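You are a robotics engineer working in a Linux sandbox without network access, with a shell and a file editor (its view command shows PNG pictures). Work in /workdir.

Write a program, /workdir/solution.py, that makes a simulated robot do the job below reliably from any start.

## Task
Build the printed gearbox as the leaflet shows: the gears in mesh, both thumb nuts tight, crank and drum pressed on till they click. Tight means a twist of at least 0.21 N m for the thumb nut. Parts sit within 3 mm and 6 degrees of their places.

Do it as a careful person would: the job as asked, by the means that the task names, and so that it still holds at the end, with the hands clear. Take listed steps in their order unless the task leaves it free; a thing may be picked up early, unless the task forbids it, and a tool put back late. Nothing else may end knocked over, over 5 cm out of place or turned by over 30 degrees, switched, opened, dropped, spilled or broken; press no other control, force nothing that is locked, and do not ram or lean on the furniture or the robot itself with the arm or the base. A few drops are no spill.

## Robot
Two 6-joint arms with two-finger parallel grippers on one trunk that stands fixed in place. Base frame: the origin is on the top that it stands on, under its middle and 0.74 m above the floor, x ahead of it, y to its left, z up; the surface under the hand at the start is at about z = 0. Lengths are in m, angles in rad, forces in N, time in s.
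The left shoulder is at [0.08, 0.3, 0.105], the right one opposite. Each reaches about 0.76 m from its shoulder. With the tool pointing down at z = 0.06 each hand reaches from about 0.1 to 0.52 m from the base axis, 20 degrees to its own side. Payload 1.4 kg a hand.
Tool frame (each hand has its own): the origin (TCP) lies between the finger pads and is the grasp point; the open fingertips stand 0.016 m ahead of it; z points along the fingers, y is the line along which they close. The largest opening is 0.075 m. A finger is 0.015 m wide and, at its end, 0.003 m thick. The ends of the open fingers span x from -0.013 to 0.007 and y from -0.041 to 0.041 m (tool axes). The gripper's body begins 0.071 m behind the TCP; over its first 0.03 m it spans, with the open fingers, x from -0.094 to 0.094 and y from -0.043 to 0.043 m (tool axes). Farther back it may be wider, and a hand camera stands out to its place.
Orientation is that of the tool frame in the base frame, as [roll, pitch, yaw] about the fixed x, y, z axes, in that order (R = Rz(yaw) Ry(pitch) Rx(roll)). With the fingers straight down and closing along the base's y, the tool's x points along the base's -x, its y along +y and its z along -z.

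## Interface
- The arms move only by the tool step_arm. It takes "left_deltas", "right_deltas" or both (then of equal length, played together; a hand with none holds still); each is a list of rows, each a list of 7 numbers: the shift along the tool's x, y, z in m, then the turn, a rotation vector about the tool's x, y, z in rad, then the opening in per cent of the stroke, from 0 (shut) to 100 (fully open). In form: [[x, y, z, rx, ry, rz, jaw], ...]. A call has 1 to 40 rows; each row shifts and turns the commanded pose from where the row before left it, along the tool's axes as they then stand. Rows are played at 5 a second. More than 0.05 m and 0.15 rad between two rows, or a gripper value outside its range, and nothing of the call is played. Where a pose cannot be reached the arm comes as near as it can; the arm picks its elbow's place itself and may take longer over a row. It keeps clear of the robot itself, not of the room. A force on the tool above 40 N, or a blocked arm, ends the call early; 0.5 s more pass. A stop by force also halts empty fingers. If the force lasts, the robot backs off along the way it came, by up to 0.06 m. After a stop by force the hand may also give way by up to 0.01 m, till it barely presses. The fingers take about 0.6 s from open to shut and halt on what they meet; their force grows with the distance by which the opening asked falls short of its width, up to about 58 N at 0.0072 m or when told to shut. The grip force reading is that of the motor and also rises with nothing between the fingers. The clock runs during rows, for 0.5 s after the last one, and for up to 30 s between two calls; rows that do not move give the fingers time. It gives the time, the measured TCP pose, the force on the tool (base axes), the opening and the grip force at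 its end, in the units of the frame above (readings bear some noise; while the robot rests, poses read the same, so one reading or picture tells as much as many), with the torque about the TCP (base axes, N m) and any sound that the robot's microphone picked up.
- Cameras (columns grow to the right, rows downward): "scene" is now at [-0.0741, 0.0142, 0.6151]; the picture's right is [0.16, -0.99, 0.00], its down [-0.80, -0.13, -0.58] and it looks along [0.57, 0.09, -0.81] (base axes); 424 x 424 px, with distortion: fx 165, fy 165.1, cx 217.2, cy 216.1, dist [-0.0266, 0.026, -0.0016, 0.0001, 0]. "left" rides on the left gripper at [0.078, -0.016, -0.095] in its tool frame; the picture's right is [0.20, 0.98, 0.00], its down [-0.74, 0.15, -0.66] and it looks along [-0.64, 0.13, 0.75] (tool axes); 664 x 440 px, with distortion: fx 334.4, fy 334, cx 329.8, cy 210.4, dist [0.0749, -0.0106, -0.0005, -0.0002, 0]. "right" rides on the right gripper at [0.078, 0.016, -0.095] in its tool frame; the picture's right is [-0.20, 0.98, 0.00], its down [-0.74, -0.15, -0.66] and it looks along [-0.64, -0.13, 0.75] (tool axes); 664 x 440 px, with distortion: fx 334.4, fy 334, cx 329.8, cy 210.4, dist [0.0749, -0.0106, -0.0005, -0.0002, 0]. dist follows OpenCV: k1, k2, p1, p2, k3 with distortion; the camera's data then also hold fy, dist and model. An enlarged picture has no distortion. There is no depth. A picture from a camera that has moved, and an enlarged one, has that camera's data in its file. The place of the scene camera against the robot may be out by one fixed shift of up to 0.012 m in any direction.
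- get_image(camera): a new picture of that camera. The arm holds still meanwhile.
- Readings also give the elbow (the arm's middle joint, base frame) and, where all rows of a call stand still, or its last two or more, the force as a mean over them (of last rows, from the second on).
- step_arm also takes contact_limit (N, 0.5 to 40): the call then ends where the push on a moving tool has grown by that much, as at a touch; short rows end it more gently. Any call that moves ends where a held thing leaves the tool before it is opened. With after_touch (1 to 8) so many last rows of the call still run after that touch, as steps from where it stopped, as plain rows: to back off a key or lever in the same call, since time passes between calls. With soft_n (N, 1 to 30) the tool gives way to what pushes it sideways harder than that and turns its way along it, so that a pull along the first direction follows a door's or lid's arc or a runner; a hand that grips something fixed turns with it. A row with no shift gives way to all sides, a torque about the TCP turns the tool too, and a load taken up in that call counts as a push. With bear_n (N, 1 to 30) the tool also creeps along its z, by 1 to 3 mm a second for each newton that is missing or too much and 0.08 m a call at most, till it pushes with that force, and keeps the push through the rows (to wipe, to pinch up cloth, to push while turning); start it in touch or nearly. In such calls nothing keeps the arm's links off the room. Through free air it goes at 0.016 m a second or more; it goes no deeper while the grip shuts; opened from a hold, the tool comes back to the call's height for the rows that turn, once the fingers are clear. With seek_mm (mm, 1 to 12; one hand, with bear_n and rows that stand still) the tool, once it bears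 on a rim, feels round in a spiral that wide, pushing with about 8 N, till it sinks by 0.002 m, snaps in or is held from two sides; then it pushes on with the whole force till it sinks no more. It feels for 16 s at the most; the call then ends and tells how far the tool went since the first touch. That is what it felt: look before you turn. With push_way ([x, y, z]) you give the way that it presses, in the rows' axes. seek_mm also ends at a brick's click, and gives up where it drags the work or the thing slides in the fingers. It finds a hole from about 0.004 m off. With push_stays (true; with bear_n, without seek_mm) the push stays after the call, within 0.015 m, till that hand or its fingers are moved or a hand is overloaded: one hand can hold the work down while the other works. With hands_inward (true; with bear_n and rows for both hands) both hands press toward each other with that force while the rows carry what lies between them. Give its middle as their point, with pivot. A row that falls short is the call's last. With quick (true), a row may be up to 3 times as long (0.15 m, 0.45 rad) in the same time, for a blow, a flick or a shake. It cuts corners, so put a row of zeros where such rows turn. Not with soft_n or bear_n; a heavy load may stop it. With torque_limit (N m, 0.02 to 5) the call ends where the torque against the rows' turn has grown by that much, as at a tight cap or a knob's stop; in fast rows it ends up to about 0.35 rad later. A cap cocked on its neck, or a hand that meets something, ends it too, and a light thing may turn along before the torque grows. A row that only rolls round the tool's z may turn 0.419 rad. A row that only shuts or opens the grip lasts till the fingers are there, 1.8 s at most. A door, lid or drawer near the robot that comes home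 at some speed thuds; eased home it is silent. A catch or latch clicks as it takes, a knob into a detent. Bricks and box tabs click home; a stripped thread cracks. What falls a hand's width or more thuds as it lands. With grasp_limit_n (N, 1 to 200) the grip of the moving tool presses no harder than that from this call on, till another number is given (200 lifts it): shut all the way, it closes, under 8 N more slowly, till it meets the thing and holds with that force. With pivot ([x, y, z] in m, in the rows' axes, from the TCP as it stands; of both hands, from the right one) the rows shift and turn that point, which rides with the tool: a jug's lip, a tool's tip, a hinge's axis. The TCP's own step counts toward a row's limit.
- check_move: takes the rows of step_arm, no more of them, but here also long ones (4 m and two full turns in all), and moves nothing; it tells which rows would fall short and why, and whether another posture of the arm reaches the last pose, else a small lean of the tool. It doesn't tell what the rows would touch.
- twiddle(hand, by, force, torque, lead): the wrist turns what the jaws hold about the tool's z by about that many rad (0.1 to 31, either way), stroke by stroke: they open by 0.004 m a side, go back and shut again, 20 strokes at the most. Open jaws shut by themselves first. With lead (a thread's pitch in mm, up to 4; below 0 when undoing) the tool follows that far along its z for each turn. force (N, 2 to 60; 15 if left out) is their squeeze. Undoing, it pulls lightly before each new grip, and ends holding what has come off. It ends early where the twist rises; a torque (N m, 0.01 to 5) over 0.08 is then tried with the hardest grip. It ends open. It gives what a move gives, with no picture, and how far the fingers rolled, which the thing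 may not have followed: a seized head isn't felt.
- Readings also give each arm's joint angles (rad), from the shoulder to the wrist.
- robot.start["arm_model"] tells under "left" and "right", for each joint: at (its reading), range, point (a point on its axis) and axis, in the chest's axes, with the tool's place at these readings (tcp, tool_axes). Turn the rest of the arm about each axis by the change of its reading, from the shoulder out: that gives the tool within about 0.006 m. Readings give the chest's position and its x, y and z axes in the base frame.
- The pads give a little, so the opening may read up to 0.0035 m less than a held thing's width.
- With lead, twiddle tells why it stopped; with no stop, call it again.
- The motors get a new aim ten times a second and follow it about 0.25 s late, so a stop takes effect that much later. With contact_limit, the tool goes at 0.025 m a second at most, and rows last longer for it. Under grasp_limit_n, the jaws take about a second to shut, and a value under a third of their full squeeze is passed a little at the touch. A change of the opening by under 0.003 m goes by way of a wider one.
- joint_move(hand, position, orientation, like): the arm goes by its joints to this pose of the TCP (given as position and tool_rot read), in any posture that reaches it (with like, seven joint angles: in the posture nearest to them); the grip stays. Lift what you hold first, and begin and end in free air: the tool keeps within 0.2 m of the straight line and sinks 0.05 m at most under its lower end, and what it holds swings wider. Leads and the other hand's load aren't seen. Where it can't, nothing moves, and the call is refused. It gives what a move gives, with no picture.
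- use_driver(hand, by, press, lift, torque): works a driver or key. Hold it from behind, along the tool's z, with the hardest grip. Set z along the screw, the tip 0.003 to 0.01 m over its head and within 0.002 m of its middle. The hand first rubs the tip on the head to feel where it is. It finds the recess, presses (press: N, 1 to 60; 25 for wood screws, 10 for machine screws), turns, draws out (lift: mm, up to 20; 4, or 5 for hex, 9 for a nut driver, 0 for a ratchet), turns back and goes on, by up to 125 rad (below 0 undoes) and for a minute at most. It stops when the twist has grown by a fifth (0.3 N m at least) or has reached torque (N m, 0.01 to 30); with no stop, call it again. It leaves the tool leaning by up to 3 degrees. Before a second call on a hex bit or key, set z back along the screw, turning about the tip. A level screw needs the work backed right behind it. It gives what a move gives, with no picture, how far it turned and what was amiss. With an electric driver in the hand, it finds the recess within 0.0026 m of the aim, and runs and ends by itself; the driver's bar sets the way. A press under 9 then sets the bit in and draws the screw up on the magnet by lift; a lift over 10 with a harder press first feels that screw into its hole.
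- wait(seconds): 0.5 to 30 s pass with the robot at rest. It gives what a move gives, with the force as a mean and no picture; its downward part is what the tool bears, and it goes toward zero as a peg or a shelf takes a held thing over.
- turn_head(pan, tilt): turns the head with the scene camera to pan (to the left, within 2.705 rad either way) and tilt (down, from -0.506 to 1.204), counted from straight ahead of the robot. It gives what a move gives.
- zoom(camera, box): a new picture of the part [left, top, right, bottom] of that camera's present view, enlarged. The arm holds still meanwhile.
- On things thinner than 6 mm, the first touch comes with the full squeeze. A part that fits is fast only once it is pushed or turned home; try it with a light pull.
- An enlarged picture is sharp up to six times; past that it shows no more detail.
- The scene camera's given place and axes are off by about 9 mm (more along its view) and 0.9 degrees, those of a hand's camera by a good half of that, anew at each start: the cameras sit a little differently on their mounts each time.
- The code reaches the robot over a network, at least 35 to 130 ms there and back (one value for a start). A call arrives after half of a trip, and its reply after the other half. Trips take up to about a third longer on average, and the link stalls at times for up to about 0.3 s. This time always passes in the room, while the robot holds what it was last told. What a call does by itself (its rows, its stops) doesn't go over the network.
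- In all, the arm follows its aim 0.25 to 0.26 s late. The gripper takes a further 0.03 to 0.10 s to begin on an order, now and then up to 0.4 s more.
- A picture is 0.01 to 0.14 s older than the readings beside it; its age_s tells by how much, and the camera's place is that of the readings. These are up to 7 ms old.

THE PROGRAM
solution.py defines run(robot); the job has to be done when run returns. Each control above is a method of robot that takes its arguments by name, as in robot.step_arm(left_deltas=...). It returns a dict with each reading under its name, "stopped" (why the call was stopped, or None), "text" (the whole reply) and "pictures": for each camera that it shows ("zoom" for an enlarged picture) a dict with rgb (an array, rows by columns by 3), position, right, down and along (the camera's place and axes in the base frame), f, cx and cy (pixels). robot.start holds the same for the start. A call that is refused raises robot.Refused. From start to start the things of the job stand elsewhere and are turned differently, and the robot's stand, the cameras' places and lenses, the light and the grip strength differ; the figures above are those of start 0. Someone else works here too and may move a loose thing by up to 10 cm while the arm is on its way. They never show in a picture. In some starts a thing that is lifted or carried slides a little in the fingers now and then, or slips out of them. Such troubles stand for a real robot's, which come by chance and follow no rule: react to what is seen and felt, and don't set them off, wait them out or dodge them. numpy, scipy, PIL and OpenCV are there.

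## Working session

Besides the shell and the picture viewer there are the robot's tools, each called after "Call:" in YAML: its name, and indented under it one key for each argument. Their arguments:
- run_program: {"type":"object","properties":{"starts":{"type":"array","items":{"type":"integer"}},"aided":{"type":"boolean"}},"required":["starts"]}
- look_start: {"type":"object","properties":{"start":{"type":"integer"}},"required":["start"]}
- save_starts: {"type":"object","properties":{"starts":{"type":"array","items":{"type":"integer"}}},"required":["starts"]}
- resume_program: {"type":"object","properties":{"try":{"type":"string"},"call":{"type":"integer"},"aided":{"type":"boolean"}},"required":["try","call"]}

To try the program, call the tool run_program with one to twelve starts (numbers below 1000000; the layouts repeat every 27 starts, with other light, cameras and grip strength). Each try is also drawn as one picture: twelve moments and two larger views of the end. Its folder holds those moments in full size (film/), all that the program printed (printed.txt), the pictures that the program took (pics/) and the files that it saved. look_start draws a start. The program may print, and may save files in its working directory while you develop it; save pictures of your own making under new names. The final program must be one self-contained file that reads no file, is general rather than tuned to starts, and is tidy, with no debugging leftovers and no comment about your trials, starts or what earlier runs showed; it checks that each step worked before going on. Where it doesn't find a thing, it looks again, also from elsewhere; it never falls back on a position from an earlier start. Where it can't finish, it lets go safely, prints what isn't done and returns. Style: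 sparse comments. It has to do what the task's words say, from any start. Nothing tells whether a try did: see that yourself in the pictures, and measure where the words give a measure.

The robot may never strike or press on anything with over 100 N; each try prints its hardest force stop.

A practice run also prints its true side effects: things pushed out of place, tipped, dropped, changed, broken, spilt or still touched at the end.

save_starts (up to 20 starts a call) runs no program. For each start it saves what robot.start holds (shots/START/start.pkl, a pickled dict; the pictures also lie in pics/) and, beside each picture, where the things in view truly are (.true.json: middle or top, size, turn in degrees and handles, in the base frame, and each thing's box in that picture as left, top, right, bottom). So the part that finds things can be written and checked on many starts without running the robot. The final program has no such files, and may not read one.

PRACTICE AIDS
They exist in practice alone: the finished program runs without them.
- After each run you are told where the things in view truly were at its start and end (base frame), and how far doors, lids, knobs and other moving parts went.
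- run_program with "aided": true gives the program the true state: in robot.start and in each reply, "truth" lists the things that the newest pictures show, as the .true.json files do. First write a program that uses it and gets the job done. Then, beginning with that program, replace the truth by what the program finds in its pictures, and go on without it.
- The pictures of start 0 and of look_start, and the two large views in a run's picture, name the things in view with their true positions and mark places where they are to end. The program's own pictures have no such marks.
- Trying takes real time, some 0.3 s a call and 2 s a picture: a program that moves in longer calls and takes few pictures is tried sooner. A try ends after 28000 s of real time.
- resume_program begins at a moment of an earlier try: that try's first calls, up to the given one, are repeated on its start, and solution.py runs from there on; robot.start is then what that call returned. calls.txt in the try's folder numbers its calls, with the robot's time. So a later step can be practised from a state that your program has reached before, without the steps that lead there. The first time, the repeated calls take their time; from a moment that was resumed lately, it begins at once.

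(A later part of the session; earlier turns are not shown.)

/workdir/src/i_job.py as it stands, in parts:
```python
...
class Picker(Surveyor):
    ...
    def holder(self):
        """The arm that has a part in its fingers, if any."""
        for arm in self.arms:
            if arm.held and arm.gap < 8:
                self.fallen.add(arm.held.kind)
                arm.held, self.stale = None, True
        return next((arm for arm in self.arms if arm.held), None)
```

```bash
cd /workdir && cat src/i_job.py src/j_build.py
```

```text
WHEELS, PINION_PHASE = ('double gear', 'output gear'), {'input pinion': 0., 'double gear': 9 * DEG}
SNAPPING = ('crank', 'winding drum')
RELAY = 5.


def lift_of(step):
    """How far above its seat a part first meets what it goes on."""
    return (68 if step.kind in ('cover', *SNAPPING) else TOPS[step.spot]) - step.height


class Picker(Surveyor):
    """Takes parts from the table."""

    def driver(self):
        return [part for part in self.built if part.kind in PINION_PHASE][-1]

    def seat_poses(self, step):
        spins = {'cover': np.array([0, np.pi]), 'crank': np.zeros(1)}.get(step.kind, YAWS)
        if step.kind in WHEELS:
            # A gap of the wheel has to face a tooth of the pinion that drives it.
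            spins = (9 + 18 * np.arange(20)) * DEG - (yaw_of(self.driver().T) + PINION_PHASE[self.driver().kind]) / 2
        return self.base @ flat(*SPOTS.get(step.spot, (0, 0)), step.height, spins)

    def pick_costs(self, arm, part, tilt):
        """Ways down to a part, each as the grasp and two poses above it, and their costs."""
        toppled, hold = is_toppled(part.T), part.hold(tilt)
        G = side_grasps(part, tilt) if toppled else part.T @ grasps(part.kind, tilt)
        top = apply(part.T, SHAPES[part.kind].vertices)[:, 2].max() - (1.5 if toppled else hold.height)
        ways = np.stack([G @ flat(0, 0, -back) for back in (0, top / 2 + 4, top + 22)], 1)
        return ways, self.costs(arm, ways, self.obstacles(arm, part), hold.width + 18) + toppled * 20 * (1 - min(abs(tilt), .7))

    def place_costs(self, arm, grasp, step):
        seats, lift = self.seat_poses(step), lift_of(step) + 11
        ways = np.stack([shifted(seats @ grasp, UP * up) for up in (3.5, lift / 2, lift)], 1)
        cost = self.costs(arm, ways, self.obstacles(arm), HOLDS[step.kind].width + 8) + 2 * (1 - self.view_of_base(arm, ways[:, 2])) ** 2
        tilt = lean_of(-grasp)
        return seats, ways, cost + np.exp((tilt / DEG - 26) / 4) + 2 * RELAY * (tilt > STEEP and step.kind in STEEP_HOLDS)

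    def onward(self, arm, step, tilt):
        """What it costs to bring a part to its seat in each grasp, at worst by way of the table."""
        tried = grasps(step.kind, tilt)[:None if step.kind == 'crank' and abs(tilt) < STEEP else 1]
        return np.minimum([self.place_costs(arm, grasp, step)[2].min() for grasp in tried], RELAY) + 5 * tilt ** 2

    def plan(self, parts, step, onward):
        """The cost, arm, part, tilt and way of the easiest pick; onward keeps what has been worked out."""
        best = np.inf,
        for tilt in TILTS:
            for arm in self.arms * int(5 * tilt ** 2 < best[0]):
                if (arm, tilt) not in onward:
                    onward[arm, tilt] = self.onward(arm, step, tilt)
                for part in parts * int(onward[arm, tilt].min() < best[0]):
                    ways, costs = self.pick_costs(arm, part, tilt)
                    costs += onward[arm, tilt]
                    best = min(best, (costs.min(), arm, part, tilt, ways[costs.argmin()]), key=lambda plan: plan[0])
        return best

    def fetch(self, step):
        """Picks up the part that is easiest to bring to its seat; gives the arm that holds it."""
        onward = {}
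        best = self.plan([part for part in self.loose if part.kind == step.kind], step, onward)
        if best[0] == np.inf:
            self.stale = True
            raise Trouble(f'no {step.kind} is in reach')
        cost, arm, part, tilt, way = best
        log('STEP', *step[:2], arm.name, 'cost', float(best[0]), 'tilt', tilt / DEG, pz(part.T))  #DEV
        with self.trying(arm, way[0]):
            self.pick(arm, part, tilt, way, onward[arm, tilt] - cost)
        return arm

    def pick(self, arm, part, tilt, way, balance):
        """balance, added to the costs of the ways, tells how much worse they are than was planned."""
        kind, (width, height, x, _) = part.kind, part.hold(tilt)
        arm.opening = width + 18
        self.travel(arm, way[-1], way[:1])
        for look in range(5):
            moved = self.sight_part(arm, part)
            if moved > 25:
                raise NoWay(f'the {kind} has been moved')
            ways, costs = self.pick_costs(arm, part, tilt)
            costs += balance + 4 * np.linalg.norm(ways[:, 0, :3, :3] - arm.T[:3, :3], axis=(1, 2)) ** 2
            grasp, near, hover = ways[costs.argmin()]
            if costs.min() > 8:
                raise NoWay(f'the {kind} cannot be taken this way')
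            if look and moved < 2.5:
                break
            arm.line(hover @ flat(0, 0, 10), speed=15)
        arm.line(near, grasp, speed=10)
        arm.settle(grasp, PAD)
        log('  grasp miss', apply(inv(grasp), apply(arm.T, PAD)) - PAD)  #DEV
        arm.grip(0)
        log('  gap', float(arm.gap), 'of', width)  #DEV
        if not width - 5 < arm.gap < width + 3:
            arm.grip(width + 18)
            arm.line(hover, speed=15)
            raise Trouble(f'the fingers missed the {kind}')
        self.loose.remove(part)
        H = inv(arm.T) @ part.T
        if kind in TUBES and H[2, 2] > 0:
            H = H @ pose(2 * SHAPES[kind].middle, rot((0, np.pi, 0)))
        arm.held = Part(kind, shifted(H, (0, -apply(H, (x, 0, height))[1], 0)))
        arm.line(shifted(arm.T, UP * 4), shifted(arm.T, UP * 30) if is_toppled(part.T) else hover, speed=15)

    def sight_held(self, arm):
        """Finds how the part lies in the fingers; tells whether it was seen."""
        part = arm.held
        view = arm.look(middle_of(part.kind, arm.T @ part.T), SHAPES[part.kind].radius + 12)
        T = arm.T @ part.T
        if part.kind == 'cover':
            fit = fit_plate(view, SHAPES['cover'], T, (2, 3, 1, 3, 1.5, 2))
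        else:
            slides = np.array([(0, 0, 0), (0, 0, 4), (0, 0, -4), (0, 0, 8), (0, 0, -8), (4, 0, 0), (-4, 0, 0)]) @ arm.T[:3, :3].T
            fit = locate(view, part.kind, T, (2, 2, 8, 2, 2, 2), 3, slides)
        snap('held', view, fit)  #DEV
        log('  held', part.kind, 'share', fit.share, 'n', int(fit.count), 'support', fit.support, 'moved', twist(inv(T) @ fit.T) / np.repeat([DEG, 1], 3), 'lean', lean_of(fit.T) / DEG, truth(part.kind, middle_of(part.kind, fit.T)))  #DEV
        if fit.share > .4:
            part.T = inv(arm.T) @ fit.T
        return fit.share > .4

    def set_down(self, arm, step):
        """Puts the held part, as nearly upright as may be, on a free patch of the table from where it can be brought to its seat."""
        kind, grasp, blocks = arm.held.kind, inv(arm.held.T), self.obstacles(arm)
        cells = self.room.cells(SHAPES[kind].radius + 12)[0]
        room = clearance(blocks, cells[:, None] + 4 * UP, SHAPES[kind].radius)
        ease = np.min([((np.linalg.norm(cells[:, :2] - other.chain.foot, axis=1) - 290) / 90) ** 2 + self.onward(other, step, 0).min() for other in self.arms], 0)
        ease += np.where(room > 12, 4 * np.exp(-room / 20), np.inf)
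        best, options = np.argsort(ease)[:24], []
        for lean in [0] + [6, 12, *LEANS.get(kind, [])] * int(grasp[2, 2] > -.8):
            rest = resting(kind, rot(unit(np.cross(UP, grasp[:3, 2])) * lean * DEG))
            rests = np.concatenate([flat(*cell[:2], 0, YAWS[::2]) for cell in cells[best]]) @ rest
            ways = np.stack([shifted(rests @ grasp, UP * lift) for lift in (0, 35)], 1)
            costs = self.costs(arm, ways, blocks, arm.gap + 10) + np.repeat(ease[best], len(YAWS[::2])) + lean / 5
            options += [(cost, Part(kind, T if lean > 20 else upright(T)), T, way) for cost, T, way in zip(costs, rests, ways) if cost < np.inf]
        if not options:
            raise Trouble(f'there is no room for the {kind}')
        onward = {}
        cost, part, T, way = min(sorted(options, key=lambda o: o[0])[:30], key=lambda o: o[0] + min(self.plan([o[1]], step, onward)[0], 30))
        log('SET DOWN', kind, pz(T), 'cost', float(cost), 'tool tilt', lean_of(-way[0]) / DEG)  #DEV
        with self.trying(arm, way[0]):
            self.travel(arm, way[1], way[:1])
        self.sight_held(arm)
        goal = T @ inv(arm.held.T)
        arm.line(shifted(goal, UP * 8), speed=10)
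        arm.line(shifted(goal, UP * -3), speed=6, free=False)
        self.loose.append(part)
        arm.grip(arm.gap + 20)
        arm.line(shifted(arm.T, UP * 3) @ flat(0, 0, -35), speed=15, free=False)

    def holder(self):
        """The arm that has a part in its fingers, if any."""
        for arm in self.arms:
            if arm.held and arm.gap < 8:
                self.fallen.add(arm.held.kind)
                arm.held, self.stale = None, True
        return next((arm for arm in self.arms if arm.held), None)


# Where a hole may lie from where it was seen.
MISSES = box(np.arange(-4, 4.1, .5), np.arange(-4, 4.1, .5), [0])


def within_play(offsets):
    return np.exp(-(np.linalg.norm(offsets[..., :2], axis=-1) / 1.25) ** 4)


class Job(Picker):
    """Puts the parts on the base."""

    def place(self, arm, step):
        kind, lift = step.kind, lift_of(step)
        seats, ways, costs = self.place_costs(arm, inv(arm.held.T), step)
        if costs.min() > RELAY + 1:
            return self.set_down(arm, step)
        seat, way = inv(self.base) @ seats[costs.argmin()], ways[costs.argmin()]
        lookout, planned = way[2], arm.held.T
        if kind == 'cover':
            sides = np.array([[shifted(way[2], self.base[:3, 1] * side)] for side in (-60, 60)])
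            lookout = sides[self.costs(arm, sides, self.obstacles(arm), None).argmin(), 0]
        with self.trying(arm, way[0]):
            self.travel(arm, lookout, way[:1])
            if not self.sight_held(arm):
                self.set_down(arm, step)
                raise Trouble(f'the {kind} was not well held')
            if np.abs(twist(inv(planned) @ arm.held.T) / (.1, .1, 1, 4, 4, 4)).max() > 1:
                return
            base = self.sight_base(arm, arm.look())
            if kind in WHEELS:
                self.sight_seated(arm, self.driver(), base, [0])
                seat = inv(self.base) @ min(self.seat_poses(step), key=lambda T: abs(yaw_of(inv(self.base @ seat) @ T)))
            DEV['seat'] = seat  #DEV
            goal = self.insert(arm, base @ seat @ inv(arm.held.T), lift)
            held, part = arm.held, Part(kind, seat, step.spot)
            arm.grip(HOLDS[kind].width + 8)
            self.built.append(part)
            arm.line(shifted(goal, UP * (lift + 10)), speed=15, free=False)
            arm.regain()
            height = self.check(arm, part, [0, 7, lift])
            if height > 3.8:
                self.built.pop()
                arm.line(shifted(goal, UP * height), speed=10)
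                arm.grip(0)
                arm.held = held
                arm.line(shifted(goal, UP * (lift + 10)), speed=10, free=False)
                raise Trouble(f'the {kind} does not sit right')

    def insert(self, arm, goal, lift):
        """Brings the held part down on its pin. Where it catches, it is lifted and tried a little aside. Gives the tool's pose."""
        kind, tip = arm.held.kind, arm.held.T[:3, 3]
        if kind == 'thumb nut':
            # It sinks too little to go by sight, so the top of the post is felt first.
            aside = shifted(goal, 4.5 * unit(goal[:3, 1] * (1, 1, 0)))
            arm.line(shifted(aside, UP * (lift + 4)), speed=10)
            goal = shifted(goal, UP * np.clip(self.press(arm, aside, -2) - lift, -3, 3))
            arm.line(shifted(aside, UP * (lift + 6)), speed=10, free=False)
        odds = (1 + (MISSES ** 2).sum(1) / 3) ** -2.5
        turns = {'cover': .5, **dict.fromkeys(WHEELS, 4.5)}.get(kind, 0) * DEG * np.array([0, 0, 0, 1, -1, 2, 0, -2, 0])
        for turn in turns:
            aim = shifted(spun(goal, apply(goal, tip), turn), MISSES[(within_play(MISSES[:, None] - MISSES) @ odds).argmax()])
            arm.line(shifted(aim, UP * (lift + 6)), speed=10)
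            arm.line(shifted(aim, UP * (lift + 2.5)), speed=10)
            arm.settle(shifted(aim, UP * (lift + 2.5)), tip, .7, 3)
            tried = apply(arm.T, tip) - apply(goal, tip)
            log('  over', tried, 'aim', apply(aim, tip) - apply(goal, tip), float(turn / DEG))  #DEV
            if DEV.get('aided') and odds.max() == 1: arm.look(); log('  true', truth(kind, middle_of(kind, arm.T @ arm.held.T)), truth('base', middle_of('base', goal @ arm.held.T @ inv(DEV['seat']))))  #DEV
            height = self.lower(arm, aim, lift)
            if height is None:
                return aim
            odds *= 1 - .9 * within_play(MISSES - tried) * (height > lift - 5)
            arm.line(shifted(aim, UP * (lift + 8)), speed=10, free=False)
        raise Trouble(f'the {kind} does not go on')

    @staticmethod
    def press(arm, goal, level, by=()):
        """Sends the tool down to a level above goal; tells at which height it stands, allowing for the arm's flex."""
        arm.line(*by, shifted(goal, UP * level), speed=6, free=False)
        lag = (apply(arm.T, PAD) - apply(goal, PAD))[2] - level
        log('  lower' if not len(by) else '  twisted', float(level), 'height', float(level + lag + .35 * max(lag, 0)), apply(arm.T, PAD) - apply(goal, PAD), 'F', arm.force)  #DEV
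        return level + lag + .35 * max(lag, 0)

    def lower(self, arm, goal, lift):
        """Lets the held part down from just over its pin; gives the height at which it stuck, if it did."""
        kind, seat = arm.held.kind, apply(goal, arm.held.T[:3, 3])
        arm.heard = ''
        for k, level in enumerate([*np.arange(lift - 6.5, 3, -12), -2.5]):
            limit = max(level + 3.2, 2.5 if kind == 'thumb nut' else 3.3)
            height = self.press(arm, goal, level)
            if height > limit and k and kind not in ('cover', *SNAPPING):
                swings = spun(shifted(goal, UP * level), seat, np.array([-8, 8] if kind in WHEELS else [-15, 15]) * DEG)
                height = self.press(arm, goal, level, swings[arm.margin(arm.chain.solve(swings)) > .02])
            if height > limit and not (k and kind in SNAPPING):
                return height
        for depth in (5, 8) * (kind in SNAPPING):
            if re.search('snap|click', arm.heard):
                return None
            height = self.press(arm, goal, -depth)
        return height if height > limit else None

    def sight_seated(self, arm, part, base, heights):
        """How far above its seat a part on the base is seen, if at all. Its turn is noted."""
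        T = base @ part.T
        view = arm.look(middle_of(part.kind, T), SHAPES[part.kind].radius + 22)
        if arm.held:
            view.hide(SHAPES[arm.held.kind].hulls, arm.T @ arm.held.T, 6)
        for other in self.built[self.built.index(part) + 1:]:
            view.hide([v for v, *_ in shade(other.kind)], base @ other.T, 3)
        fit = locate(view, part.kind, T, (.6, .6, 10, 1, 1, 3), 3, np.outer(heights, UP))
        snap('seated', view, fit)  #DEV
        log('  seated', part.kind, 'share', fit.share, 'n', int(fit.count), 'off', twist(inv(T) @ fit.T) / np.repeat([DEG, 1], 3), 'yawsd', float(fit.cover[2, 2] ** .5 / DEG), truth(part.kind, middle_of(part.kind, T)))  #DEV
        if fit.share > .5 and fit.cover[2, 2] < DEG ** 2:
            part.T = part.T @ flat(0, 0, 0, yaw_of(inv(T) @ fit.T))
        if fit.share > .35:
            return (inv(T) @ fit.T)[2, 3]

    def check(self, arm, part, heights):
        """How far above its seat the newest part is. If it is not to be seen, also from elsewhere, it counts as fallen."""
        for roll in (None, .9, -.9):
            with suppress(Trouble):
                base = self.sight_base(arm, arm.look()) if roll is None else self.overlook(arm, 115, part.T[0, 3], roll)
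                height = self.sight_seated(arm, part, base, heights)
                if height is not None and (roll is None or height < 3.8):
                    return height
        self.built.remove(part)
        self.fallen.add(part.kind)
        self.stale = True
        raise Trouble(f'the {part.kind} is not on its seat')

    def strokes(self, arm, nut, tilt):
        """The longest run of grasps, clockwise round a nut, that this arm can pass through, and its cost."""
        seat = self.base @ flat(*SPOTS[nut.spot], 55)
        G = spun(seat @ grasps(nut.kind, tilt)[0], seat[:3, 3], np.arange(120) * 6 * DEG)
        costs = np.tile(self.costs(arm, np.stack([G[:60], shifted(G[:60], UP * 28)], 1), self.obstacles(arm, nut), 38), 2)
        run = max(np.split(np.arange(120), np.nonzero(costs > costs.min() + 2)[0]), key=len)[1:41]
        return (costs[run].mean() + 5 * tilt ** 2 + (12 / len(run)) ** 2 if len(run) > 8 else np.inf), arm, G[run]

    def tighten(self, nut):
        """Screws a nut down stroke by stroke till it is tight."""
        cost, arm, arc = min((self.strokes(arm, nut, tilt) for tilt in TILTS[:8] for arm in self.arms), key=lambda plan: plan[0])
        if cost == np.inf:
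            raise Trouble('the thumb nut is out of reach')
        log('TIGHTEN', nut.spot, arm.name, 'cost', float(cost), 'arc', 6 * len(arc), 'tilt', lean_of(-arc[0]) / DEG)  #DEV
        middle = len(arc) // 2
        with self.trying(arm, arc[middle]):
            arm.opening = 40
            self.travel(arm, shifted(arc[middle], UP * 28), arc[middle:middle + 1])
            arc = self.sight_base(arm, arm.look()) @ inv(self.base) @ arc
            arm.line(shifted(arc[middle], UP * 2.5), speed=10)
            first, last = (self.barred(arm, arm.chain.solve(half)) for half in (arc[middle::-1], arc[middle:]))
            if len(arc) - first - last < 9:
                raise NoWay('the thumb nut cannot be turned from here')
            try:
                tight = self.screw(arm, arc[first:len(arc) - last], middle - first)
            finally:
                arm.grip(38)
                arm.line(shifted(arm.T, UP * 28), speed=15, free=False)
                arm.regain()
            nut.T = flat(*SPOTS[nut.spot], 54)
            if self.check(arm, nut, [0, 3.5, 7]) > 3.3 or not tight:
                raise Trouble('the thumb nut does not screw down')

    def screw(self, arm, arc, at):
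        """Makes strokes along the arc; tells whether the nut got tight."""
        idle, turned, limit = [], 0, .24
        while turned < 9 * 360:
            arm.grip(38)
            arm.line(*shifted(arc[at::-1], UP * 2.5), spin=.145)
            arm.grip(0)
            if not 23 < arm.gap < 31:
                break
            try:
                arm.line(*shifted(arc[1:-3], UP * np.linspace(2, 0, len(arc) - 4)[:, None]), spin=.13, free=False, torque_limit=limit)
                idle.append(arm.torque[2])
                at = len(arc) - 4
            except Stopped:
                at = np.linalg.norm((arc - arm.T)[:, :3, :3], axis=(1, 2)).argmin()
                at, tight = self.snug(arm, arc, at, max(.45, np.median(idle or 0) + .35))
                log('  snug', int(turned + 6 * at), DEV.pop('snug', ''))  #DEV
                if tight:
                    return True
                limit = min(limit + .05, .4)
            turned += 6 * at
            log('  stroke', int(turned), 'Tz %.2f' % arm.torque[2], 'F', arm.force, 'miss', apply(arm.T, PAD) - apply(arc[at], PAD), 'gap', float(arm.gap))  #DEV
        return False

    @staticmethod
    def snug(arm, arc, at, torque):
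        """Turns on by small steps till the twist is there; tells where it ended and whether it is."""
        for at in range(at + 1, min(at + 5, len(arc))):
            for T in between(arc[at - 1], arc[at], 3)[1:]:
                arm.line(T, speed=6, free=False)
                DEV.setdefault('snug', []).append(float(arm.torque[2]))  #DEV
                if arm.torque[2] > torque:
                    return at, True
        return at, False

    def mount(self, step):
        """Brings a step as far as it goes in one try; tells whether it is done."""
        arm, index = self.holder(), STEPS.index(step)
        if self.stale:
            self.survey()
        if len(self.built) == index:
            self.place(arm or self.fetch(step), step)
        if len(self.built) > index and step.kind == 'thumb nut':
            self.tighten(self.built[-1])
        return len(self.built) > index

    def retire(self, step):
        """Puts down what is still held and takes the hands clear."""
        arm = self.holder()
        if arm:
            self.set_down(arm, step)
        for arm in self.arms * bool(self.room):
            self.travel(arm, SALUTE)


def run(robot):
    robot = Spy(robot)  #DEV
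    job, to_do = Job(robot), list(STEPS)
    DEV['job'], DEV['aided'] = job, bool(DEV['truth'])  #DEV
    try:
        job.persist(job.begin)
        while to_do:
            keep_job(job)  #DEV
            job.persist(job.mount, to_do[0])
            del to_do[0]
        print('The gearbox is built.')
    except Trouble as trouble:
        print(f'Given up: {trouble}. Not done:', ', '.join(f'{step.kind} on {step.spot}' for step in to_do))
    try:
        job.persist(job.retire, (to_do or STEPS)[0])
    except Trouble as trouble:
        print(f'The hands are not clear: {trouble}.')
    log('DONE' if not to_do else 'FAILED', 'real', time.time() - DEV['start'])  #DEV
    DEV['truth'] = []; job.head.look(apply(job.base, (0, 0, 40)), 170); log('truth', DEV['truth'])  #DEV
```

```bash
cd /workdir && cat dev/z_dev.py build.py dev/lib.py dev/ov.sh dev/sn.py dev/ed.py dev/x17.py; ls dev runs | head -150
```

```text
import time, pickle, os, sys, traceback
np.set_printoptions(precision=1, suppress=True, linewidth=220)
LOG = open('log.txt', 'w')
DEV = dict(t=0., calls=0, pics=0, truth=[], start=time.time())
def log(*a):
    print('[%d %.0fs]' % (DEV['calls'], DEV['t']), *['%.2f' % x if isinstance(x, (float, np.floating)) else x for x in a], file=LOG, flush=True)
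def keep(name, obj):
    os.makedirs('keep', exist_ok=True)
    pickle.dump(obj, open('keep/%03d_%s.pkl' % (DEV['calls'], name), 'wb'))
def pz(T):
    return '(%.1f %.1f %.1f yaw %.1f lean %.1f)' % (*T[:3, 3], yaw_of(T) / DEG, lean_of(T) / DEG)
def show(view, fits, scale=1, crop=None, gamma=.7):
    im = cv2.resize((255*(view.rgb/255.)**gamma).astype(np.uint8), None, fx=scale, fy=scale, interpolation=cv2.INTER_CUBIC)
    b = cv2.resize(view.blind, im.shape[1::-1]) > 0; im[b] = im[b] * .7 + np.array([50, 0, 0])
    for f in fits:
        if not hasattr(f, 'X'): continue
        P = view.project(apply(f.M, f.X)) if hasattr(f, 'M') else view.pixel(apply(f.T, f.X))
        for p, m, w, c in zip(P, f.miss, f.weight, f.colour):
            col = (255, 0, 0) if abs(m) > 1.2 or w < .2 else (0, 255, 255) if c >= 0 else (255, 255, 0)
            x, y = np.round((p + .5) * scale - .5).astype(int); im[max(y,0):max(y + 2, 0), max(x,0):max(x + 2, 0)] = col
    return im
def snap(name, view, *fits):
    os.makedirs('snap', exist_ok=True)
    cv2.imwrite('snap/%03d_%s.jpg' % (DEV['calls'], name.replace(' ', '_')), show(view, [f for f in fits if f is not None])[..., ::-1], [1, 90])
class Spy:
    def __init__(s, robot):
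        s.robot, s.start, s.Refused = robot, robot.start, robot.Refused
        DEV['truth'] = robot.start.get('truth', [])
    def __getattr__(s, name):
        def call(**kw):
            r = getattr(s.robot, name)(**kw)
            DEV['calls'] += 1; DEV['t'] = r.get('t', DEV['t']); DEV['reply'] = r
            if r.get('truth'): DEV['truth'] = r['truth']
            if r.get('pictures'):
                os.makedirs('raw', exist_ok=True)
                p = dict(list(r['pictures'].values())[0]); p['rgb'] = cv2.imencode('.png', p['rgb'])[1]
                pickle.dump({**r, 'pictures': p}, open('raw/%03d.pkl' % DEV['calls'], 'wb'))
            extra = [l for l in r['text'].split('\n') if l and not l.startswith(('stopped in', 't:', 'left_', 'right_', 'chest', 'head', 'left joints allow', 'right joints allow', 'stops so far'))]
            if name not in ('zoom', 'check_move') and (extra or r.get('stopped')):
                log('   <', name, {k: v for k, v in kw.items() if 'deltas' not in k}, r.get('stopped'), ' / '.join(extra)[:600])
            return r
        return call
def truth(kind, near=None):
    name = {'base': 'gearbox base', 'cover': 'gearbox cover'}.get(kind, kind)
    c = [t for t in DEV['truth'] if t['name'] == name]
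    if not c: return 'no truth'
    t = min(c, key=lambda t: 0 if near is None else np.linalg.norm(np.array(t['centre']) * 1e3 - near))
    d = np.array(t['centre']) * 1e3
    return 'truth %s%s yaw %s tilt %s' % (d, '' if near is None else ' err %s' % (near - d), t.get('yaw'), t.get('tilt'))

class JobPickler(pickle.Pickler):
    def persistent_id(s, o):
        if isinstance(o, Spy): return 'spy'
        if isinstance(o, type) and globals().get(o.__name__) is o and o.__module__ == __name__: return o.__name__
def keep_job(job, name='job'):
    os.makedirs('keep', exist_ok=True)
    for c in [job.head, *job.arms]:
        c.lens = {k: (np.broadcast_to(np.uint8(0), v.shape) if k == 'rgb' else v) for k, v in c.lens.items()}
    JobPickler(open('keep/%03d_%s.pkl' % (DEV['calls'], name), 'wb')).dump(job)
def load_job(spy, run, call, name='job'):
    import glob
    class U(pickle.Unpickler):
        def persistent_load(s, k): return spy if k == 'spy' else globals()[k]
    DEV['calls'] = call
    return U(open(glob.glob('/workdir/runs/%s/keep/%03d_%s.pkl' % (run, call, name))[0], 'rb')).load()
"""build.py [final | dev/file.py ...] -> solution.py"""
import sys, glob, re
src = ''.join(open(f).read() for f in sorted(glob.glob('/workdir/src/[a-y]_*.py')))
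if sys.argv[1:] == ['final']:
    src = ''.join(l for l in src.splitlines(True) if not l.rstrip().endswith('#DEV'))
else:
    src += '\n\n' + open('/workdir/dev/z_dev.py').read() + ''.join('\n\n' + open(f).read() for f in sys.argv[1:])
open('/workdir/solution.py', 'w').write(src)
compile(src, 'solution.py', 'exec')
print(src.count('\n'), 'lines')
import os, glob
os.environ['OMP_NUM_THREADS']='1'; os.environ['OPENBLAS_NUM_THREADS']='1'
for _f in sorted(glob.glob('/workdir/src/[a-y]_*.py')): exec(compile(open(_f).read(), _f, 'exec'))
from shots import load, pic, mont
import pickle, time, sys
np.set_printoptions(precision=2, suppress=True, linewidth=200)
RUNS=['007_start1','007_start6','007_start8','008_start3','008_start12','008_start13','008_start16']
def show(view, fits, scale=1, crop=None, gamma=.7):
    im = cv2.resize((255*(view.rgb/255.)**gamma).astype(np.uint8), None, fx=scale, fy=scale, interpolation=cv2.INTER_CUBIC)
    b = cv2.resize(view.blind, im.shape[1::-1]) > 0; im[b] = im[b] * .7 + np.array([50, 0, 0])
    allp=[]
    for f in fits:
        if not hasattr(f, 'X'): continue
        P = view.pixel(apply(f.T, f.X)); allp.append(P)
        for p, m, w, c in zip(P, f.miss, f.weight, f.colour):
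            col = (255, 0, 0) if abs(m) > 1.2 or w < .2 else (0, 255, 255) if c >= 0 else (255, 255, 0)
            x, y = np.round((p + .5) * scale - .5).astype(int); im[max(y,0):y + 2, max(x,0):x + 2] = col
    if crop and allp:
        P = np.vstack(allp) * scale; c = (P.min(0) + P.max(0)) / 2
        im = cv2.getRectSubPix(im, (crop, crop), (float(int(c[0])), float(int(c[1]))))
    return im
def undist(p):
    if 'dist' not in p: return p
    K=np.array([[p['f'],0,p['cx']],[0,p['fy'],p['cy']],[0,0,1]]);K2=K.copy();K2[1,1]=p['f']
    q={k:v for k,v in p.items() if k!='dist'}; q['rgb']=cv2.undistort(p['rgb'],K,np.array(p['dist'],float),None,K2); return q
def raw(run, n):
    r = pickle.load(open(f'/workdir/runs/{run}/raw/{n:03d}.pkl', 'rb')); p = r['pictures']; p['rgb'] = cv2.imdecode(p['rgb'], 1); r['pictures'] = {'zoom': p}; return r
def load_job(run, call=None):
    class R: start=pickle.load(open('/workdir/shots/0/start.pkl','rb'))
    class U(pickle.Unpickler):
        def persistent_load(s, k): return R if k == 'spy' else globals()[k]
    fs=sorted(glob.glob(f'/workdir/runs/{run}/keep/*_job.pkl')); ns=[int(f.split('/')[-1][:3]) for f in fs]
    k=max([i for i,n in enumerate(ns) if call is None or n<=call] or [0])
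    return U(open(fs[k],'rb')).load()
def hand_view(job, run, n, name):
    p=raw(run,n)['pictures']['zoom']; arm=job.arms[name=='right']
    q=arm.chain.solve(camera_of(p)@inv(arm.mount)); arm.angles=q; arm.slack=0*q; v=View(p,np.float32(arm.table)); v.camera=arm.camera
    return arm,v
def log(*a): pass
def snap(*a): pass
def truth(*a): return ''
def pz(T): return '(%.1f %.1f %.1f yaw %.1f lean %.1f)' % (*T[:3, 3], yaw_of(T) / DEG, lean_of(T) / DEG)
DEV={}
#!/bin/bash
# ov.sh run [starts...] : troubles of each try
r=$1; shift
for s in ${@:-$(ls -d /workdir/runs/${r}_start* | sed 's/.*start//' | sort -n)}; do f=/workdir/runs/${r}_start$s/log.txt; echo "== $s: $(grep -c STEP $f) picks, $(grep -c twisted $f) twists, $(grep -c "  over" $f) hops, $(grep -e DONE -e FAILED $f)"; grep -e TROUBLE -e Error -e 'SET DOWN' -e 'search for' -e 'heard: [^s]' -e 'stopped in' $f | grep -v 'torque grew' | sed "s/TROUBLE //; s/< step_arm//; s/; the commanded pose is now the measured one//" | cut -c1-${W:-130} | awk '{k=$0; sub(/^\[[^]]*\]/,"",k); if (k!=p) print; else n++; p=k}' | head -${N:-14}; done
"""sn.py run cols scale pattern..."""
import sys,glob,cv2
sys.path.insert(0,'/workdir/dev')
from shots import mont
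run=glob.glob('/workdir/runs/'+sys.argv[1])[0]; fs=[f for p in sys.argv[4:] for f in sorted(glob.glob(f'{run}/snap/{p}.jpg'))]
mont([(f.split('/')[-1][:-4],cv2.imread(f)[...,::-1].copy()) for f in fs],'/workdir/pics/a.png',int(sys.argv[2]),float(sys.argv[3])); print(len(fs))
def sub(p, *pairs):
    p='/workdir/'+p; s=open(p).read()
    for a,b in pairs:
        assert s.count(a)==1,(p,a,s.count(a))
        s=s.replace(a,b)
    open(p,'w').write(s)
def between(p, start, end, new):
    """replaces from start up to (not including) end; end None = to the end of the file"""
    p='/workdir/'+p; s=open(p).read(); assert s.count(start)==1,(p,start,s.count(start))
    i=s.index(start); j=len(s) if end is None else s.index(end,i+1)
    open(p,'w').write(s[:i]+new+s[j:])
class Recovered(Exception): pass
RNG = np.random.default_rng()
class DropJob(Job):
    drop = False
    def driver(self): return Part('input pinion', np.eye(4))
    def sight_seated(self, *a): return 0
    def insert(self, arm, goal, lift): raise Recovered
    def travel(self, arm, goal, then=()):
        if not (self.drop and arm.held): return super().travel(arm, goal, then)
        kind = arm.held.kind
        def play(poses, **options):
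            del arm.play
            n = max(int(len(poses) * RNG.uniform(*DEV.get('range', (.15, .8)))), 1)
            rows, arm.command = arm.rows(poses[:n + 2])
            for r in rows[n:]: r[6] = min(100., (arm.gap + 8) / .75)
            arm.read(self.robot.step_arm(**{arm.name + '_deltas': rows}))
            arm.play([arm.command]); self.drop = False
            log('DROPPED', kind, 'at', pz(arm.T))
            raise Stopped('dropped')
        arm.play = play
        try: return super().travel(arm, goal, then)
        finally: arm.__dict__.pop('play', None)
def run(robot):
    robot = Spy(robot); job = DropJob(robot); DEV['job'], DEV['aided'] = job, False
    job.persist(job.begin)
    kinds = list(dict.fromkeys(s.kind for s in STEPS)); RNG.shuffle(kinds); res = []
    for kind in kinds:
        if kind == 'cover': continue
        step = next(s for s in STEPS if s.kind == kind); job.drop = True
        others = [p for p in job.loose if p.kind == kind]
        def attempt():
            arm = job.holder()
            if job.stale:
                job.survey(); keep_job(job)
                for t in DEV['truth']:
                    if t['name'] == kind and t.get('tilt'): log('TRUTH', t['name'], t['centre'], 'yaw', t['yaw'], 'tilt', t['tilt'])
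            if not arm and not job.drop:
                # only the dropped one counts
                hidden = [p for p in job.loose if p.kind == kind and any(np.linalg.norm((p.T - o.T)[:2, 3]) < 12 for o in others if o is not DEV.get('taken'))]
                plan = job.plan; job.plan = lambda parts, *a: plan([p for p in parts if p not in hidden], *a)
            try:
                arm = arm or job.fetch(step)
            finally: job.__dict__.pop('plan', None)
            if job.drop: DEV['taken'] = next((o for o in others if o not in job.loose), None)
            job.place(arm, step)
            return False
        try: job.persist(attempt)
        except Recovered: res.append(kind + ' OK'); log('RECOVERED', kind)
        except Trouble as t: res.append(kind + ' FAILED ' + str(t)); log('LOST', kind, t)
        try:
            if job.holder(): job.persist(job.set_down, job.holder(), step)
        except Trouble as t: log('cannot set down', t); break
        job.shunned = []
    log('RESULT', res)
dev:
colstat.py
e1.py
ed.py
grid.py
kin.py
lib.py
m_arm.pkl
m_arm.py
m_arm2.py
m_base.pkl
m_base.py
m_base2.py
m_bundle.py
m_finger.py
m_k.py
m_parts.py
ov.sh
pmodels.py
shots.py
sn.py
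st_ins.py
st_ins2.py
t1.py
t10.py
t11.py
t12.py
t13.py
t14.py
t15.py
t2.py
t3.py
t4.py
t5.py
t6.py
t7.py
t8.py
t9.py
v1.py
vis0.py
x1.py
x10.py
x11.py
x12.py
x13.py
x14.py
x15.py
x16.py
x17.py
x2.py
x3.py
x4.py
x5.py
x6.py
x7.py
x8.py
x9.py
xlib.py
xlib2.py
z_dev.py

runs:
001_start0
003_start0
005_start0
006_start0
007_start1
007_start6
007_start8
008_start12
008_start13
008_start16
008_start3
009_start7
010_start1
010_start8
011_start0
011_start1
011_start13
011_start16
011_start2
011_start3
011_start4
011_start5
012_start0
013_start0
014_start0
015_start0
016_start0
017_start0
017_start4
018_start1
019_start0
019_start4
020_start1
021_start0
021_start4
021_start7
022_start0
023_start0
024_start7
025_start7
026_start7
027_start7
028_start7
029_start7
030_start0
030_start1
030_start10
030_start11
030_start13
030_start2
030_start3
030_start4
030_start5
030_start6
030_start8
030_start9
031_start0
031_start8
032_start1
032_start13
032_start5
032_start8
033_start0
033_start4
033_start7
034_start29
034_start30
034_start32
034_start34
034_start36
034_start38
034_start39
034_start41
034_start42
034_start43
```

```bash
cd /workdir && awk -F'[][ ]' '$2>=190' runs/034_start36/log.txt | cut -c1-260 | head -70; echo; grep -n "^ *2[0-9][0-9]" runs/034_start36/calls.txt | sed -n 1,22p | cut -c1-200
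```

```text
[190 308s]   lower 35.50 height 35.68 [ 1.7 -2.6 35.6] F [ -1.    0.3 -16.3]
[191 310s]   lower 23.50 height 22.96 [ 1.3 -1.6 23. ] F [  0.4  -0.8 -17. ]
[192 312s]   lower 11.50 height 11.53 [ 2.9 -1.3 11.5] F [ -0.5  -0.8 -15.7]
[193 313s]   lower -2.50 height 9.16 [ 1.  -2.5  6.1] F [ 4.5 -2.9 12.6]
[194 317s]   twisted -2.50 height 9.65 [ 1.9 -2.2  6.5] F [ 2.3 -3.5  7.4]
[195 319s] TROUBLE Trouble('the short spacer does not go on') 
[196 319s]   travel left stops 2 lack 0.00
[198 323s]   travel right stops 2 lack 0.00
[209 324s]   stock cover 0.95 (402.7 -66.3 0.0 yaw 89.3 lean 0.0) truth [401. -67.   4.] err [1.7 0.7 0. ] yaw -91.0 tilt 0
[209 324s]   stock winding drum 0.92 (388.4 342.3 0.0 yaw 2.4 lean 0.0) no truth
[209 324s]   stock thumb nut 0.90 (356.0 -266.5 0.0 yaw -7.6 lean 0.0) truth [ 353. -266.    7.] err [ 3.  -0.5  0. ] yaw 169.0 tilt 0
[209 324s]   stock pillar 0.87 (531.7 -29.7 0.0 yaw 0.4 lean 0.0) truth [528. -30.  17.] err [3.7 0.3 0. ] yaw -163.0 tilt 0
[209 324s]   stock pillar 0.86 (392.1 210.8 0.0 yaw 1.0 lean 0.0) truth [391. 209.  17.] err [1.1 1.8 0. ] yaw -166.0 tilt 0
[209 324s]   stock crank 0.85 (239.6 334.3 0.0 yaw -28.2 lean 0.0) truth [250. 327.  15.] err [0.3 1.6 0. ] yaw -28.0 tilt 0
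[209 324s]   stock pillar 0.84 (244.6 -96.7 0.0 yaw -0.3 lean 0.0) truth [243. -97.  17.] err [1.6 0.3 0. ] yaw 173.0 tilt 0
[209 324s]   stock pillar 0.83 (95.8 75.7 0.0 yaw -0.4 lean 0.0) truth [95. 75. 17.] err [0.8 0.7 0. ] yaw -168.0 tilt 0
[209 324s]   stock thumb nut 0.83 (150.8 -101.4 0.0 yaw 4.6 lean 0.0) truth [ 149. -101.    7.] err [ 1.8 -0.4  0. ] yaw -17.0 tilt 0
[209 324s]   stock output gear 0.80 (275.5 402.9 0.0 yaw 7.7 lean 0.0) truth [275. 402.  17.] err [0.5 0.9 0. ] yaw 53.0 tilt 0
[209 324s]   stock double gear 0.79 (173.7 175.6 0.0 yaw 10.1 lean 0.0) truth [173. 175.  11.] err [0.7 0.6 0. ] yaw 55.0 tilt 0
[209 324s]   stock short spacer 0.73 (77.3 -169.3 0.0 yaw 0.8 lean 0.0) truth [  76. -169.    6.] err [ 1.3 -0.3 -0.5] yaw 42.0 tilt 0
[209 324s]   stock input pinion 0.72 (154.6 85.8 0.0 yaw -11.4 lean 0.0) truth [153.  85.  28.] err [1.6 0.8 0. ] yaw -49.0 tilt 0
[209 324s]   stock double gear 0.53 (158.9 315.2 0.0 yaw -0.3 lean 0.0) truth [158. 314.  11.] err [0.9 1.2 0. ] yaw -28.0 tilt 0
[209 324s] search for ['short spacer']
[210 324s]   travel left stops 2 lack 0.00
[211 350s]    < step_arm {} stopped in row 15 (left hand): the arm was blocked; the commanded pose is now the measured one the left upper arm leant on something, up to 45 N / hardest press of base, trunk or arm so far: 45 N
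[211 350s] search for ['short spacer']
[212 352s]    < joint_move {'hand': 'left', 'position': [0.2375, 0.2744, 0.1725], 'like': [0.07014315808737108, -0.5416461458013968, 0.0, 2.0322139857887542, 1.2857579468976525, 1.665085321825749, 0.7122954941960005], 'orientation': [-2.964, 0.3340000000000001
[213 352s]   travel left stops 2 lack 0.00
[214 357s]    < step_arm {} None the left upper arm leant on something, up to 17 N / hardest press of base, trunk or arm so far: 45 N
[215 357s] search for ['short spacer']
[216 357s]   travel left stops 2 lack 0.00
[217 360s]    < step_arm {} None hardest press of base, trunk or arm so far: 45 N
[218 360s] search for ['short spacer']
[219 360s]   travel left stops 2 lack 0.00
[220 365s]    < step_arm {} None hardest press of base, trunk or arm so far: 45 N
[221 365s]   travel right stops 2 lack 0.00
[222 369s]    < step_arm {} None hardest press of base, trunk or arm so far: 45 N
[223 369s] search for ['short spacer']
[224 369s]   travel right stops 2 lack 0.00
[225 374s]    < step_arm {} None hardest press of base, trunk or arm so far: 45 N
[226 374s]   travel left stops 2 lack 0.00
[227 383s]    < step_arm {} None hardest press of base, trunk or arm so far: 45 N
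[228 383s] search for ['short spacer']
[229 383s]   travel left stops 2 lack 0.00
[230 392s]    < step_arm {} None hardest press of base, trunk or arm so far: 45 N
[231 392s]   travel right stops 2 lack 0.00
[232 399s]    < step_arm {} None hardest press of base, trunk or arm so far: 45 N
[233 399s]   stock short spacer 0.84 (62.7 -153.9 0.0 yaw -0.3 lean 0.0) truth [  76. -169.    6.] err [-13.3  15.1  -0.5] yaw 42.0 tilt 0
[233 399s] STEP short spacer C right cost 3.25 tilt 0.00 (62.7 -153.9 0.0 yaw -0.3 lean 0.0)
[234 399s]   travel right stops 2 lack 0.00
[235 404s]    < step_arm {} stopped in row 9 (right hand): the force on the tool passed its limit at 50 N (the readings are from after the stop) (hand on the robot's body); the commanded pose is now the measured one hardest press of base, trunk or arm so far: 
[235 404s] TROUBLE Stopped("stopped in row 9 (right hand): the force on the tool passed its limit at 50 N (the readings are from after the stop) (hand on the robot's body); the commanded pose is now the measured one") 
[235 404s] STEP short spacer C left cost 4.62 tilt 0.00 (62.7 -153.9 0.0 yaw -0.3 lean 0.0)
[236 406s]    < joint_move {'hand': 'right', 'position': [0.0583, -0.1453, 0.0765], 'like': [1.7904593627042142, -0.4181788265115366, 0.0, 2.340147886966707, 1.142098456269348, 1.5735876835513516, -0.7997433849879814], 'orientation': [-3.0839999999999996, 0.05
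[237 406s]   travel right stops 2 lack 0.00
[238 412s]    < step_arm {} None hardest press of base, trunk or arm so far: 45 N
[239 412s]   check 21 left hand would fall short: row 1, 2, 21 (row 1: joint 4 at its end (1 is at the shoulder); short by 0.012 m and 0.052 rad; no clear posture reaches the last pose from here; it does with the tool turn
[239 412s]   travel left stops 2 lack 0.00
[240 414s]    < step_arm {} stopped in row 4 (left hand): the arm was blocked (upper arm on something outside); the commanded pose is now the measured one the left upper arm leant on something, up to 67 N / heard: thud / hardest press of base, trunk or arm so 
[240 414s] TROUBLE Stopped('stopped in row 4 (left hand): the arm was blocked (upper arm on something outside); the commanded pose is now the measured one') 
[240 414s] STEP short spacer C left cost 5.06 tilt 24.00 (62.7 -153.9 0.0 yaw -0.3 lean 0.0)
[241 416s]    < joint_move {'hand': 'left', 'position': [0.2119, 0.3004, 0.3182], 'like': [0.061321135241610224, -0.6094353477387189, 0.0, 1.4909582002978738, 1.5089472277629628, 1.6179548947194433, -0.04568534655881525], 'orientation': [3.0519999999999996, 0.
[242 416s]   check 21 left hand would fall short: row 21 (row 21: the arm would meet the robot's body; short by 0.004 m and 0.0 rad; no clear posture reaches the last pose from here; it does with the tool turned by [-0.14,
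[242 416s] TROUBLE NoWay('there is no free way') 
[242 416s] STEP short spacer C right cost 5.27 tilt -10.00 (62.7 -153.9 0.0 yaw -0.3 lean 0.0)
[243 416s]   travel left stops 2 lack 0.00
[244 420s]    < step_arm {} None hardest press of base, trunk or arm so far: 45 N
[245 420s]   check 21 right hand would fall short: row 21 (row 21: the arm would meet the robot's body; short by 0.029 m and 0.0 rad; no clear posture reaches the last pose from here; it does with the tool turned by [-0.10
[245 420s] TROUBLE NoWay('there is no free way') 
[245 420s] STEP short spacer C right cost 5.58 tilt 8.00 (62.7 -153.9 0.0 yaw -0.3 lean 0.0)

200:200 324.1 s zoom
201:201 324.2 s zoom
202:202 324.4 s zoom
203:203 324.5 s zoom
204:204 324.6 s zoom
205:205 324.8 s zoom
206:206 324.9 s zoom
207:207 325.0 s zoom
208:208 325.1 s zoom
209:209 325.3 s zoom
210:210 347.1 s check_move
211:211 350.5 s step_arm
212:212 351.8 s joint_move
213:213 352.0 s check_move
214:214 356.6 s step_arm
215:215 356.7 s zoom
216:216 357.7 s check_move
217:217 360.0 s step_arm
218:218 360.1 s zoom
219:219 361.0 s check_move
220:220 364.8 s step_arm
221:221 365.0 s check_move
```

```bash
cd /workdir && cat runs/034_start43/log.txt | cut -c1-220 | head -30; cat runs/034_start43/printed.txt | tail -12 | cut -c1-300
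```

```text
[12 7s] base from afar (343.3 224.0 0.0 yaw -91.5 lean 0.0) truth [338. 229.  33.] yaw -91.0 tilt 0
[12 7s] TROUBLE NoWay('the base is out of reach') 
[12 7s] TROUBLE NoWay('the base is out of reach') 
[12 7s] TROUBLE NoWay('the base is out of reach') 
[12 7s] TROUBLE NoWay('the base is out of reach') 
[12 7s] TROUBLE NoWay('the base is out of reach') 
[12 7s] TROUBLE NoWay('the base is out of reach') 
[12 7s] TROUBLE NoWay('the base is out of reach') 
[12 7s] TROUBLE NoWay('the base is out of reach') 
[12 7s] TROUBLE NoWay('the base is out of reach') 
[12 7s] TROUBLE NoWay('the base is out of reach') 
[12 7s] TROUBLE NoWay('the base is out of reach') 
[12 7s] TROUBLE NoWay('the base is out of reach') 
[12 7s] TROUBLE NoWay('the base is out of reach') 
[12 7s] TROUBLE NoWay('the base is out of reach') 
[12 7s] TROUBLE NoWay('the base is out of reach') 
[12 7s] TROUBLE NoWay('the base is out of reach') 
[12 7s] TROUBLE NoWay('the base is out of reach') 
[12 7s] TROUBLE NoWay('the base is out of reach') 
[12 7s] TROUBLE NoWay('the base is out of reach') 
[12 7s] TROUBLE NoWay('the base is out of reach') 
[12 7s] TROUBLE NoWay('the base is out of reach') 
[12 7s] TROUBLE NoWay('the base is out of reach') 
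[12 7s] TROUBLE NoWay('the base is out of reach') 
[12 7s] TROUBLE NoWay('the base is out of reach') 
[12 7s] TROUBLE NoWay('the base is out of reach') 
[12 7s] TROUBLE NoWay('the base is out of reach') 
[12 7s] TROUBLE NoWay('the base is out of reach') 
[12 7s] TROUBLE NoWay('the base is out of reach') 
[12 7s] TROUBLE NoWay('the base is out of reach') 
Given up: the base is out of reach. Not done: long spacer on D, short spacer on C, input pinion on A, double gear on B, double gear on C, short spacer on B, output gear on D, pillar on threaded 1, pillar on plain 1, pillar on plain 2, pillar on threaded 2, cover on posts, thumb nut on threaded 1, th
```

```bash
cd /workdir
for s in 0 4 7; do echo == $s; grep -e TRUTH -e DROPPED -e RECOVERED -e LOST runs/033_start$s/log.txt | awk '{k=$0; sub(/^\[[^]]*\]/,"",k); if (k!=p) print; p=k}' | cut -c1-110 | head -44; done
```

```text
== 0
[46 92s] DROPPED crank at (300.9 196.7 150.2 yaw 135.3 lean 173.0)
[71 144s] TRUTH crank [0.242, 0.202, 0.009] yaw -131.00 tilt 90
[320 693s] LOST crank the crank is not where it was
[413 891s] DROPPED input pinion at (304.1 144.5 130.5 yaw 48.8 lean 163.1)
[468 1015s] TRUTH input pinion [0.171, 0.108, 0.011] yaw -24.00 tilt 100
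[529 1132s] TRUTH input pinion [0.363, 0.337, 0.011] yaw 116.00 tilt 100
[567 1199s] RECOVERED input pinion
[588 1232s] DROPPED pillar at (282.4 162.9 106.5 yaw 117.3 lean 173.2)
[867 1878s] LOST pillar no pillar is in reach
[936 2024s] DROPPED output gear at (317.8 83.6 116.4 yaw -178.2 lean 179.3)
[961 2079s] TRUTH output gear [0.341, 0.107, 0.022] yaw 180.00 tilt 112
[1371 3032s] LOST output gear the output gear is not where it was
[1412 3119s] DROPPED winding drum at (403.7 169.3 96.5 yaw -109.0 lean 179.6)
[1437 3177s] TRUTH winding drum [0.467, 0.229, 0.009] yaw 114.00 tilt 180
[1455 3207s] RECOVERED winding drum
[1477 3247s] DROPPED long spacer at (251.6 -193.7 195.6 yaw -164.5 lean 165.1)
[1548 3392s] RECOVERED long spacer
[1572 3434s] DROPPED double gear at (256.6 75.1 100.7 yaw 45.6 lean 179.7)
[1586 3442s] TRUTH double gear [0.229, 0.11, 0.017] yaw -145.00 tilt 138
[1636 3580s] TRUTH double gear [0.361, 0.298, 0.027] yaw -98.00 tilt 90
[1701 3673s] TRUTH double gear [0.404, 0.338, 0.027] yaw -85.00 tilt 90
[1726 3744s] LOST double gear the double gear is not where it was
[1757 3807s] DROPPED short spacer at (261.8 -189.9 127.1 yaw 171.8 lean 171.9)
[1826 3949s] RECOVERED short spacer
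[1848 3985s] DROPPED thumb nut at (337.1 136.4 102.9 yaw -139.0 lean 155.4)
[1903 4112s] TRUTH thumb nut [0.396, 0.086, 0.011] yaw 91.00 tilt 47
[2311 5066s] LOST thumb nut the thumb nut is not where it was
== 4
[46 91s] DROPPED long spacer at (325.5 -81.7 103.3 yaw -164.2 lean 171.9)
[76 150s] RECOVERED long spacer
[97 187s] DROPPED double gear at (335.9 259.6 114.1 yaw 131.9 lean 171.7)
[171 340s] RECOVERED double gear
[205 409s] DROPPED output gear at (371.4 74.4 114.4 yaw -156.6 lean 172.3)
[219 414s] TRUTH output gear [0.382, 0.134, 0.024] yaw -171.00 tilt 17
[349 743s] LOST output gear the output gear is not where it was
[374 796s] DROPPED input pinion at (324.8 95.2 118.0 yaw 144.2 lean 172.0)
[388 801s] TRUTH input pinion [0.212, 0.118, 0.011] yaw -84.00 tilt 100
[432 888s] TRUTH input pinion [0.091, 0.098, 0.011] yaw -5.00 tilt 100
[486 1007s] RECOVERED input pinion
[504 1035s] DROPPED crank at (303.6 86.7 99.9 yaw 92.4 lean 171.8)
[532 1087s] RECOVERED crank
[553 1121s] DROPPED thumb nut at (294.7 113.5 98.1 yaw 137.3 lean 172.1)
[584 1176s] RECOVERED thumb nut
[602 1207s] DROPPED pillar at (299.5 106.6 110.3 yaw 116.3 lean 172.0)
[616 1212s] TRUTH pillar [0.259, 0.042, 0.007] yaw -4.00 tilt 90
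[674 1409s] RECOVERED pillar
[698 1446s] DROPPED short spacer at (286.5 -151.0 106.8 yaw -121.9 lean 172.4)
[726 1499s] RECOVERED short spacer
[750 1541s] DROPPED winding drum at (430.0 144.8 98.8 yaw 155.9 lean 172.6)
[764 1546s] TRUTH winding drum [0.426, 0.216, 0.014] yaw 8.00 tilt 17
[931 1933s] RECOVERED winding drum
== 7
[50 91s] DROPPED output gear at (441.7 176.6 101.6 yaw -171.8 lean 173.5)
[78 150s] RECOVERED output gear
[100 185s] DROPPED pillar at (244.1 30.3 111.3 yaw 106.5 lean 171.4)
[128 241s] RECOVERED pillar
[146 272s] DROPPED crank at (332.9 117.6 96.9 yaw 93.4 lean 179.9)
[605 1298s] LOST crank no crank is in reach
[669 1429s] DROPPED winding drum at (356.6 58.9 97.2 yaw -146.4 lean 179.2)
[1178 2486s] LOST winding drum the winding drum is not where it was
[1714 3608s] LOST thumb nut the thumb nut is not where it was
[1750 3681s] DROPPED long spacer at (344.4 -0.4 98.2 yaw -147.3 lean 172.0)
[1775 3737s] TRUTH long spacer [0.399, -0.028, 0.007] yaw 123.00 tilt 90
[2018 4260s] LOST long spacer the long spacer is not where it was
[2056 4337s] DROPPED input pinion at (326.7 112.2 115.7 yaw 140.1 lean 179.4)
[2123 4470s] RECOVERED input pinion
[2147 4506s] DROPPED short spacer at (453.0 -179.7 93.9 yaw -123.0 lean 171.0)
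[2190 4583s] RECOVERED short spacer
[2210 4616s] DROPPED double gear at (244.1 111.6 104.4 yaw 126.9 lean 179.6)
[2251 4703s] RECOVERED double gear
```

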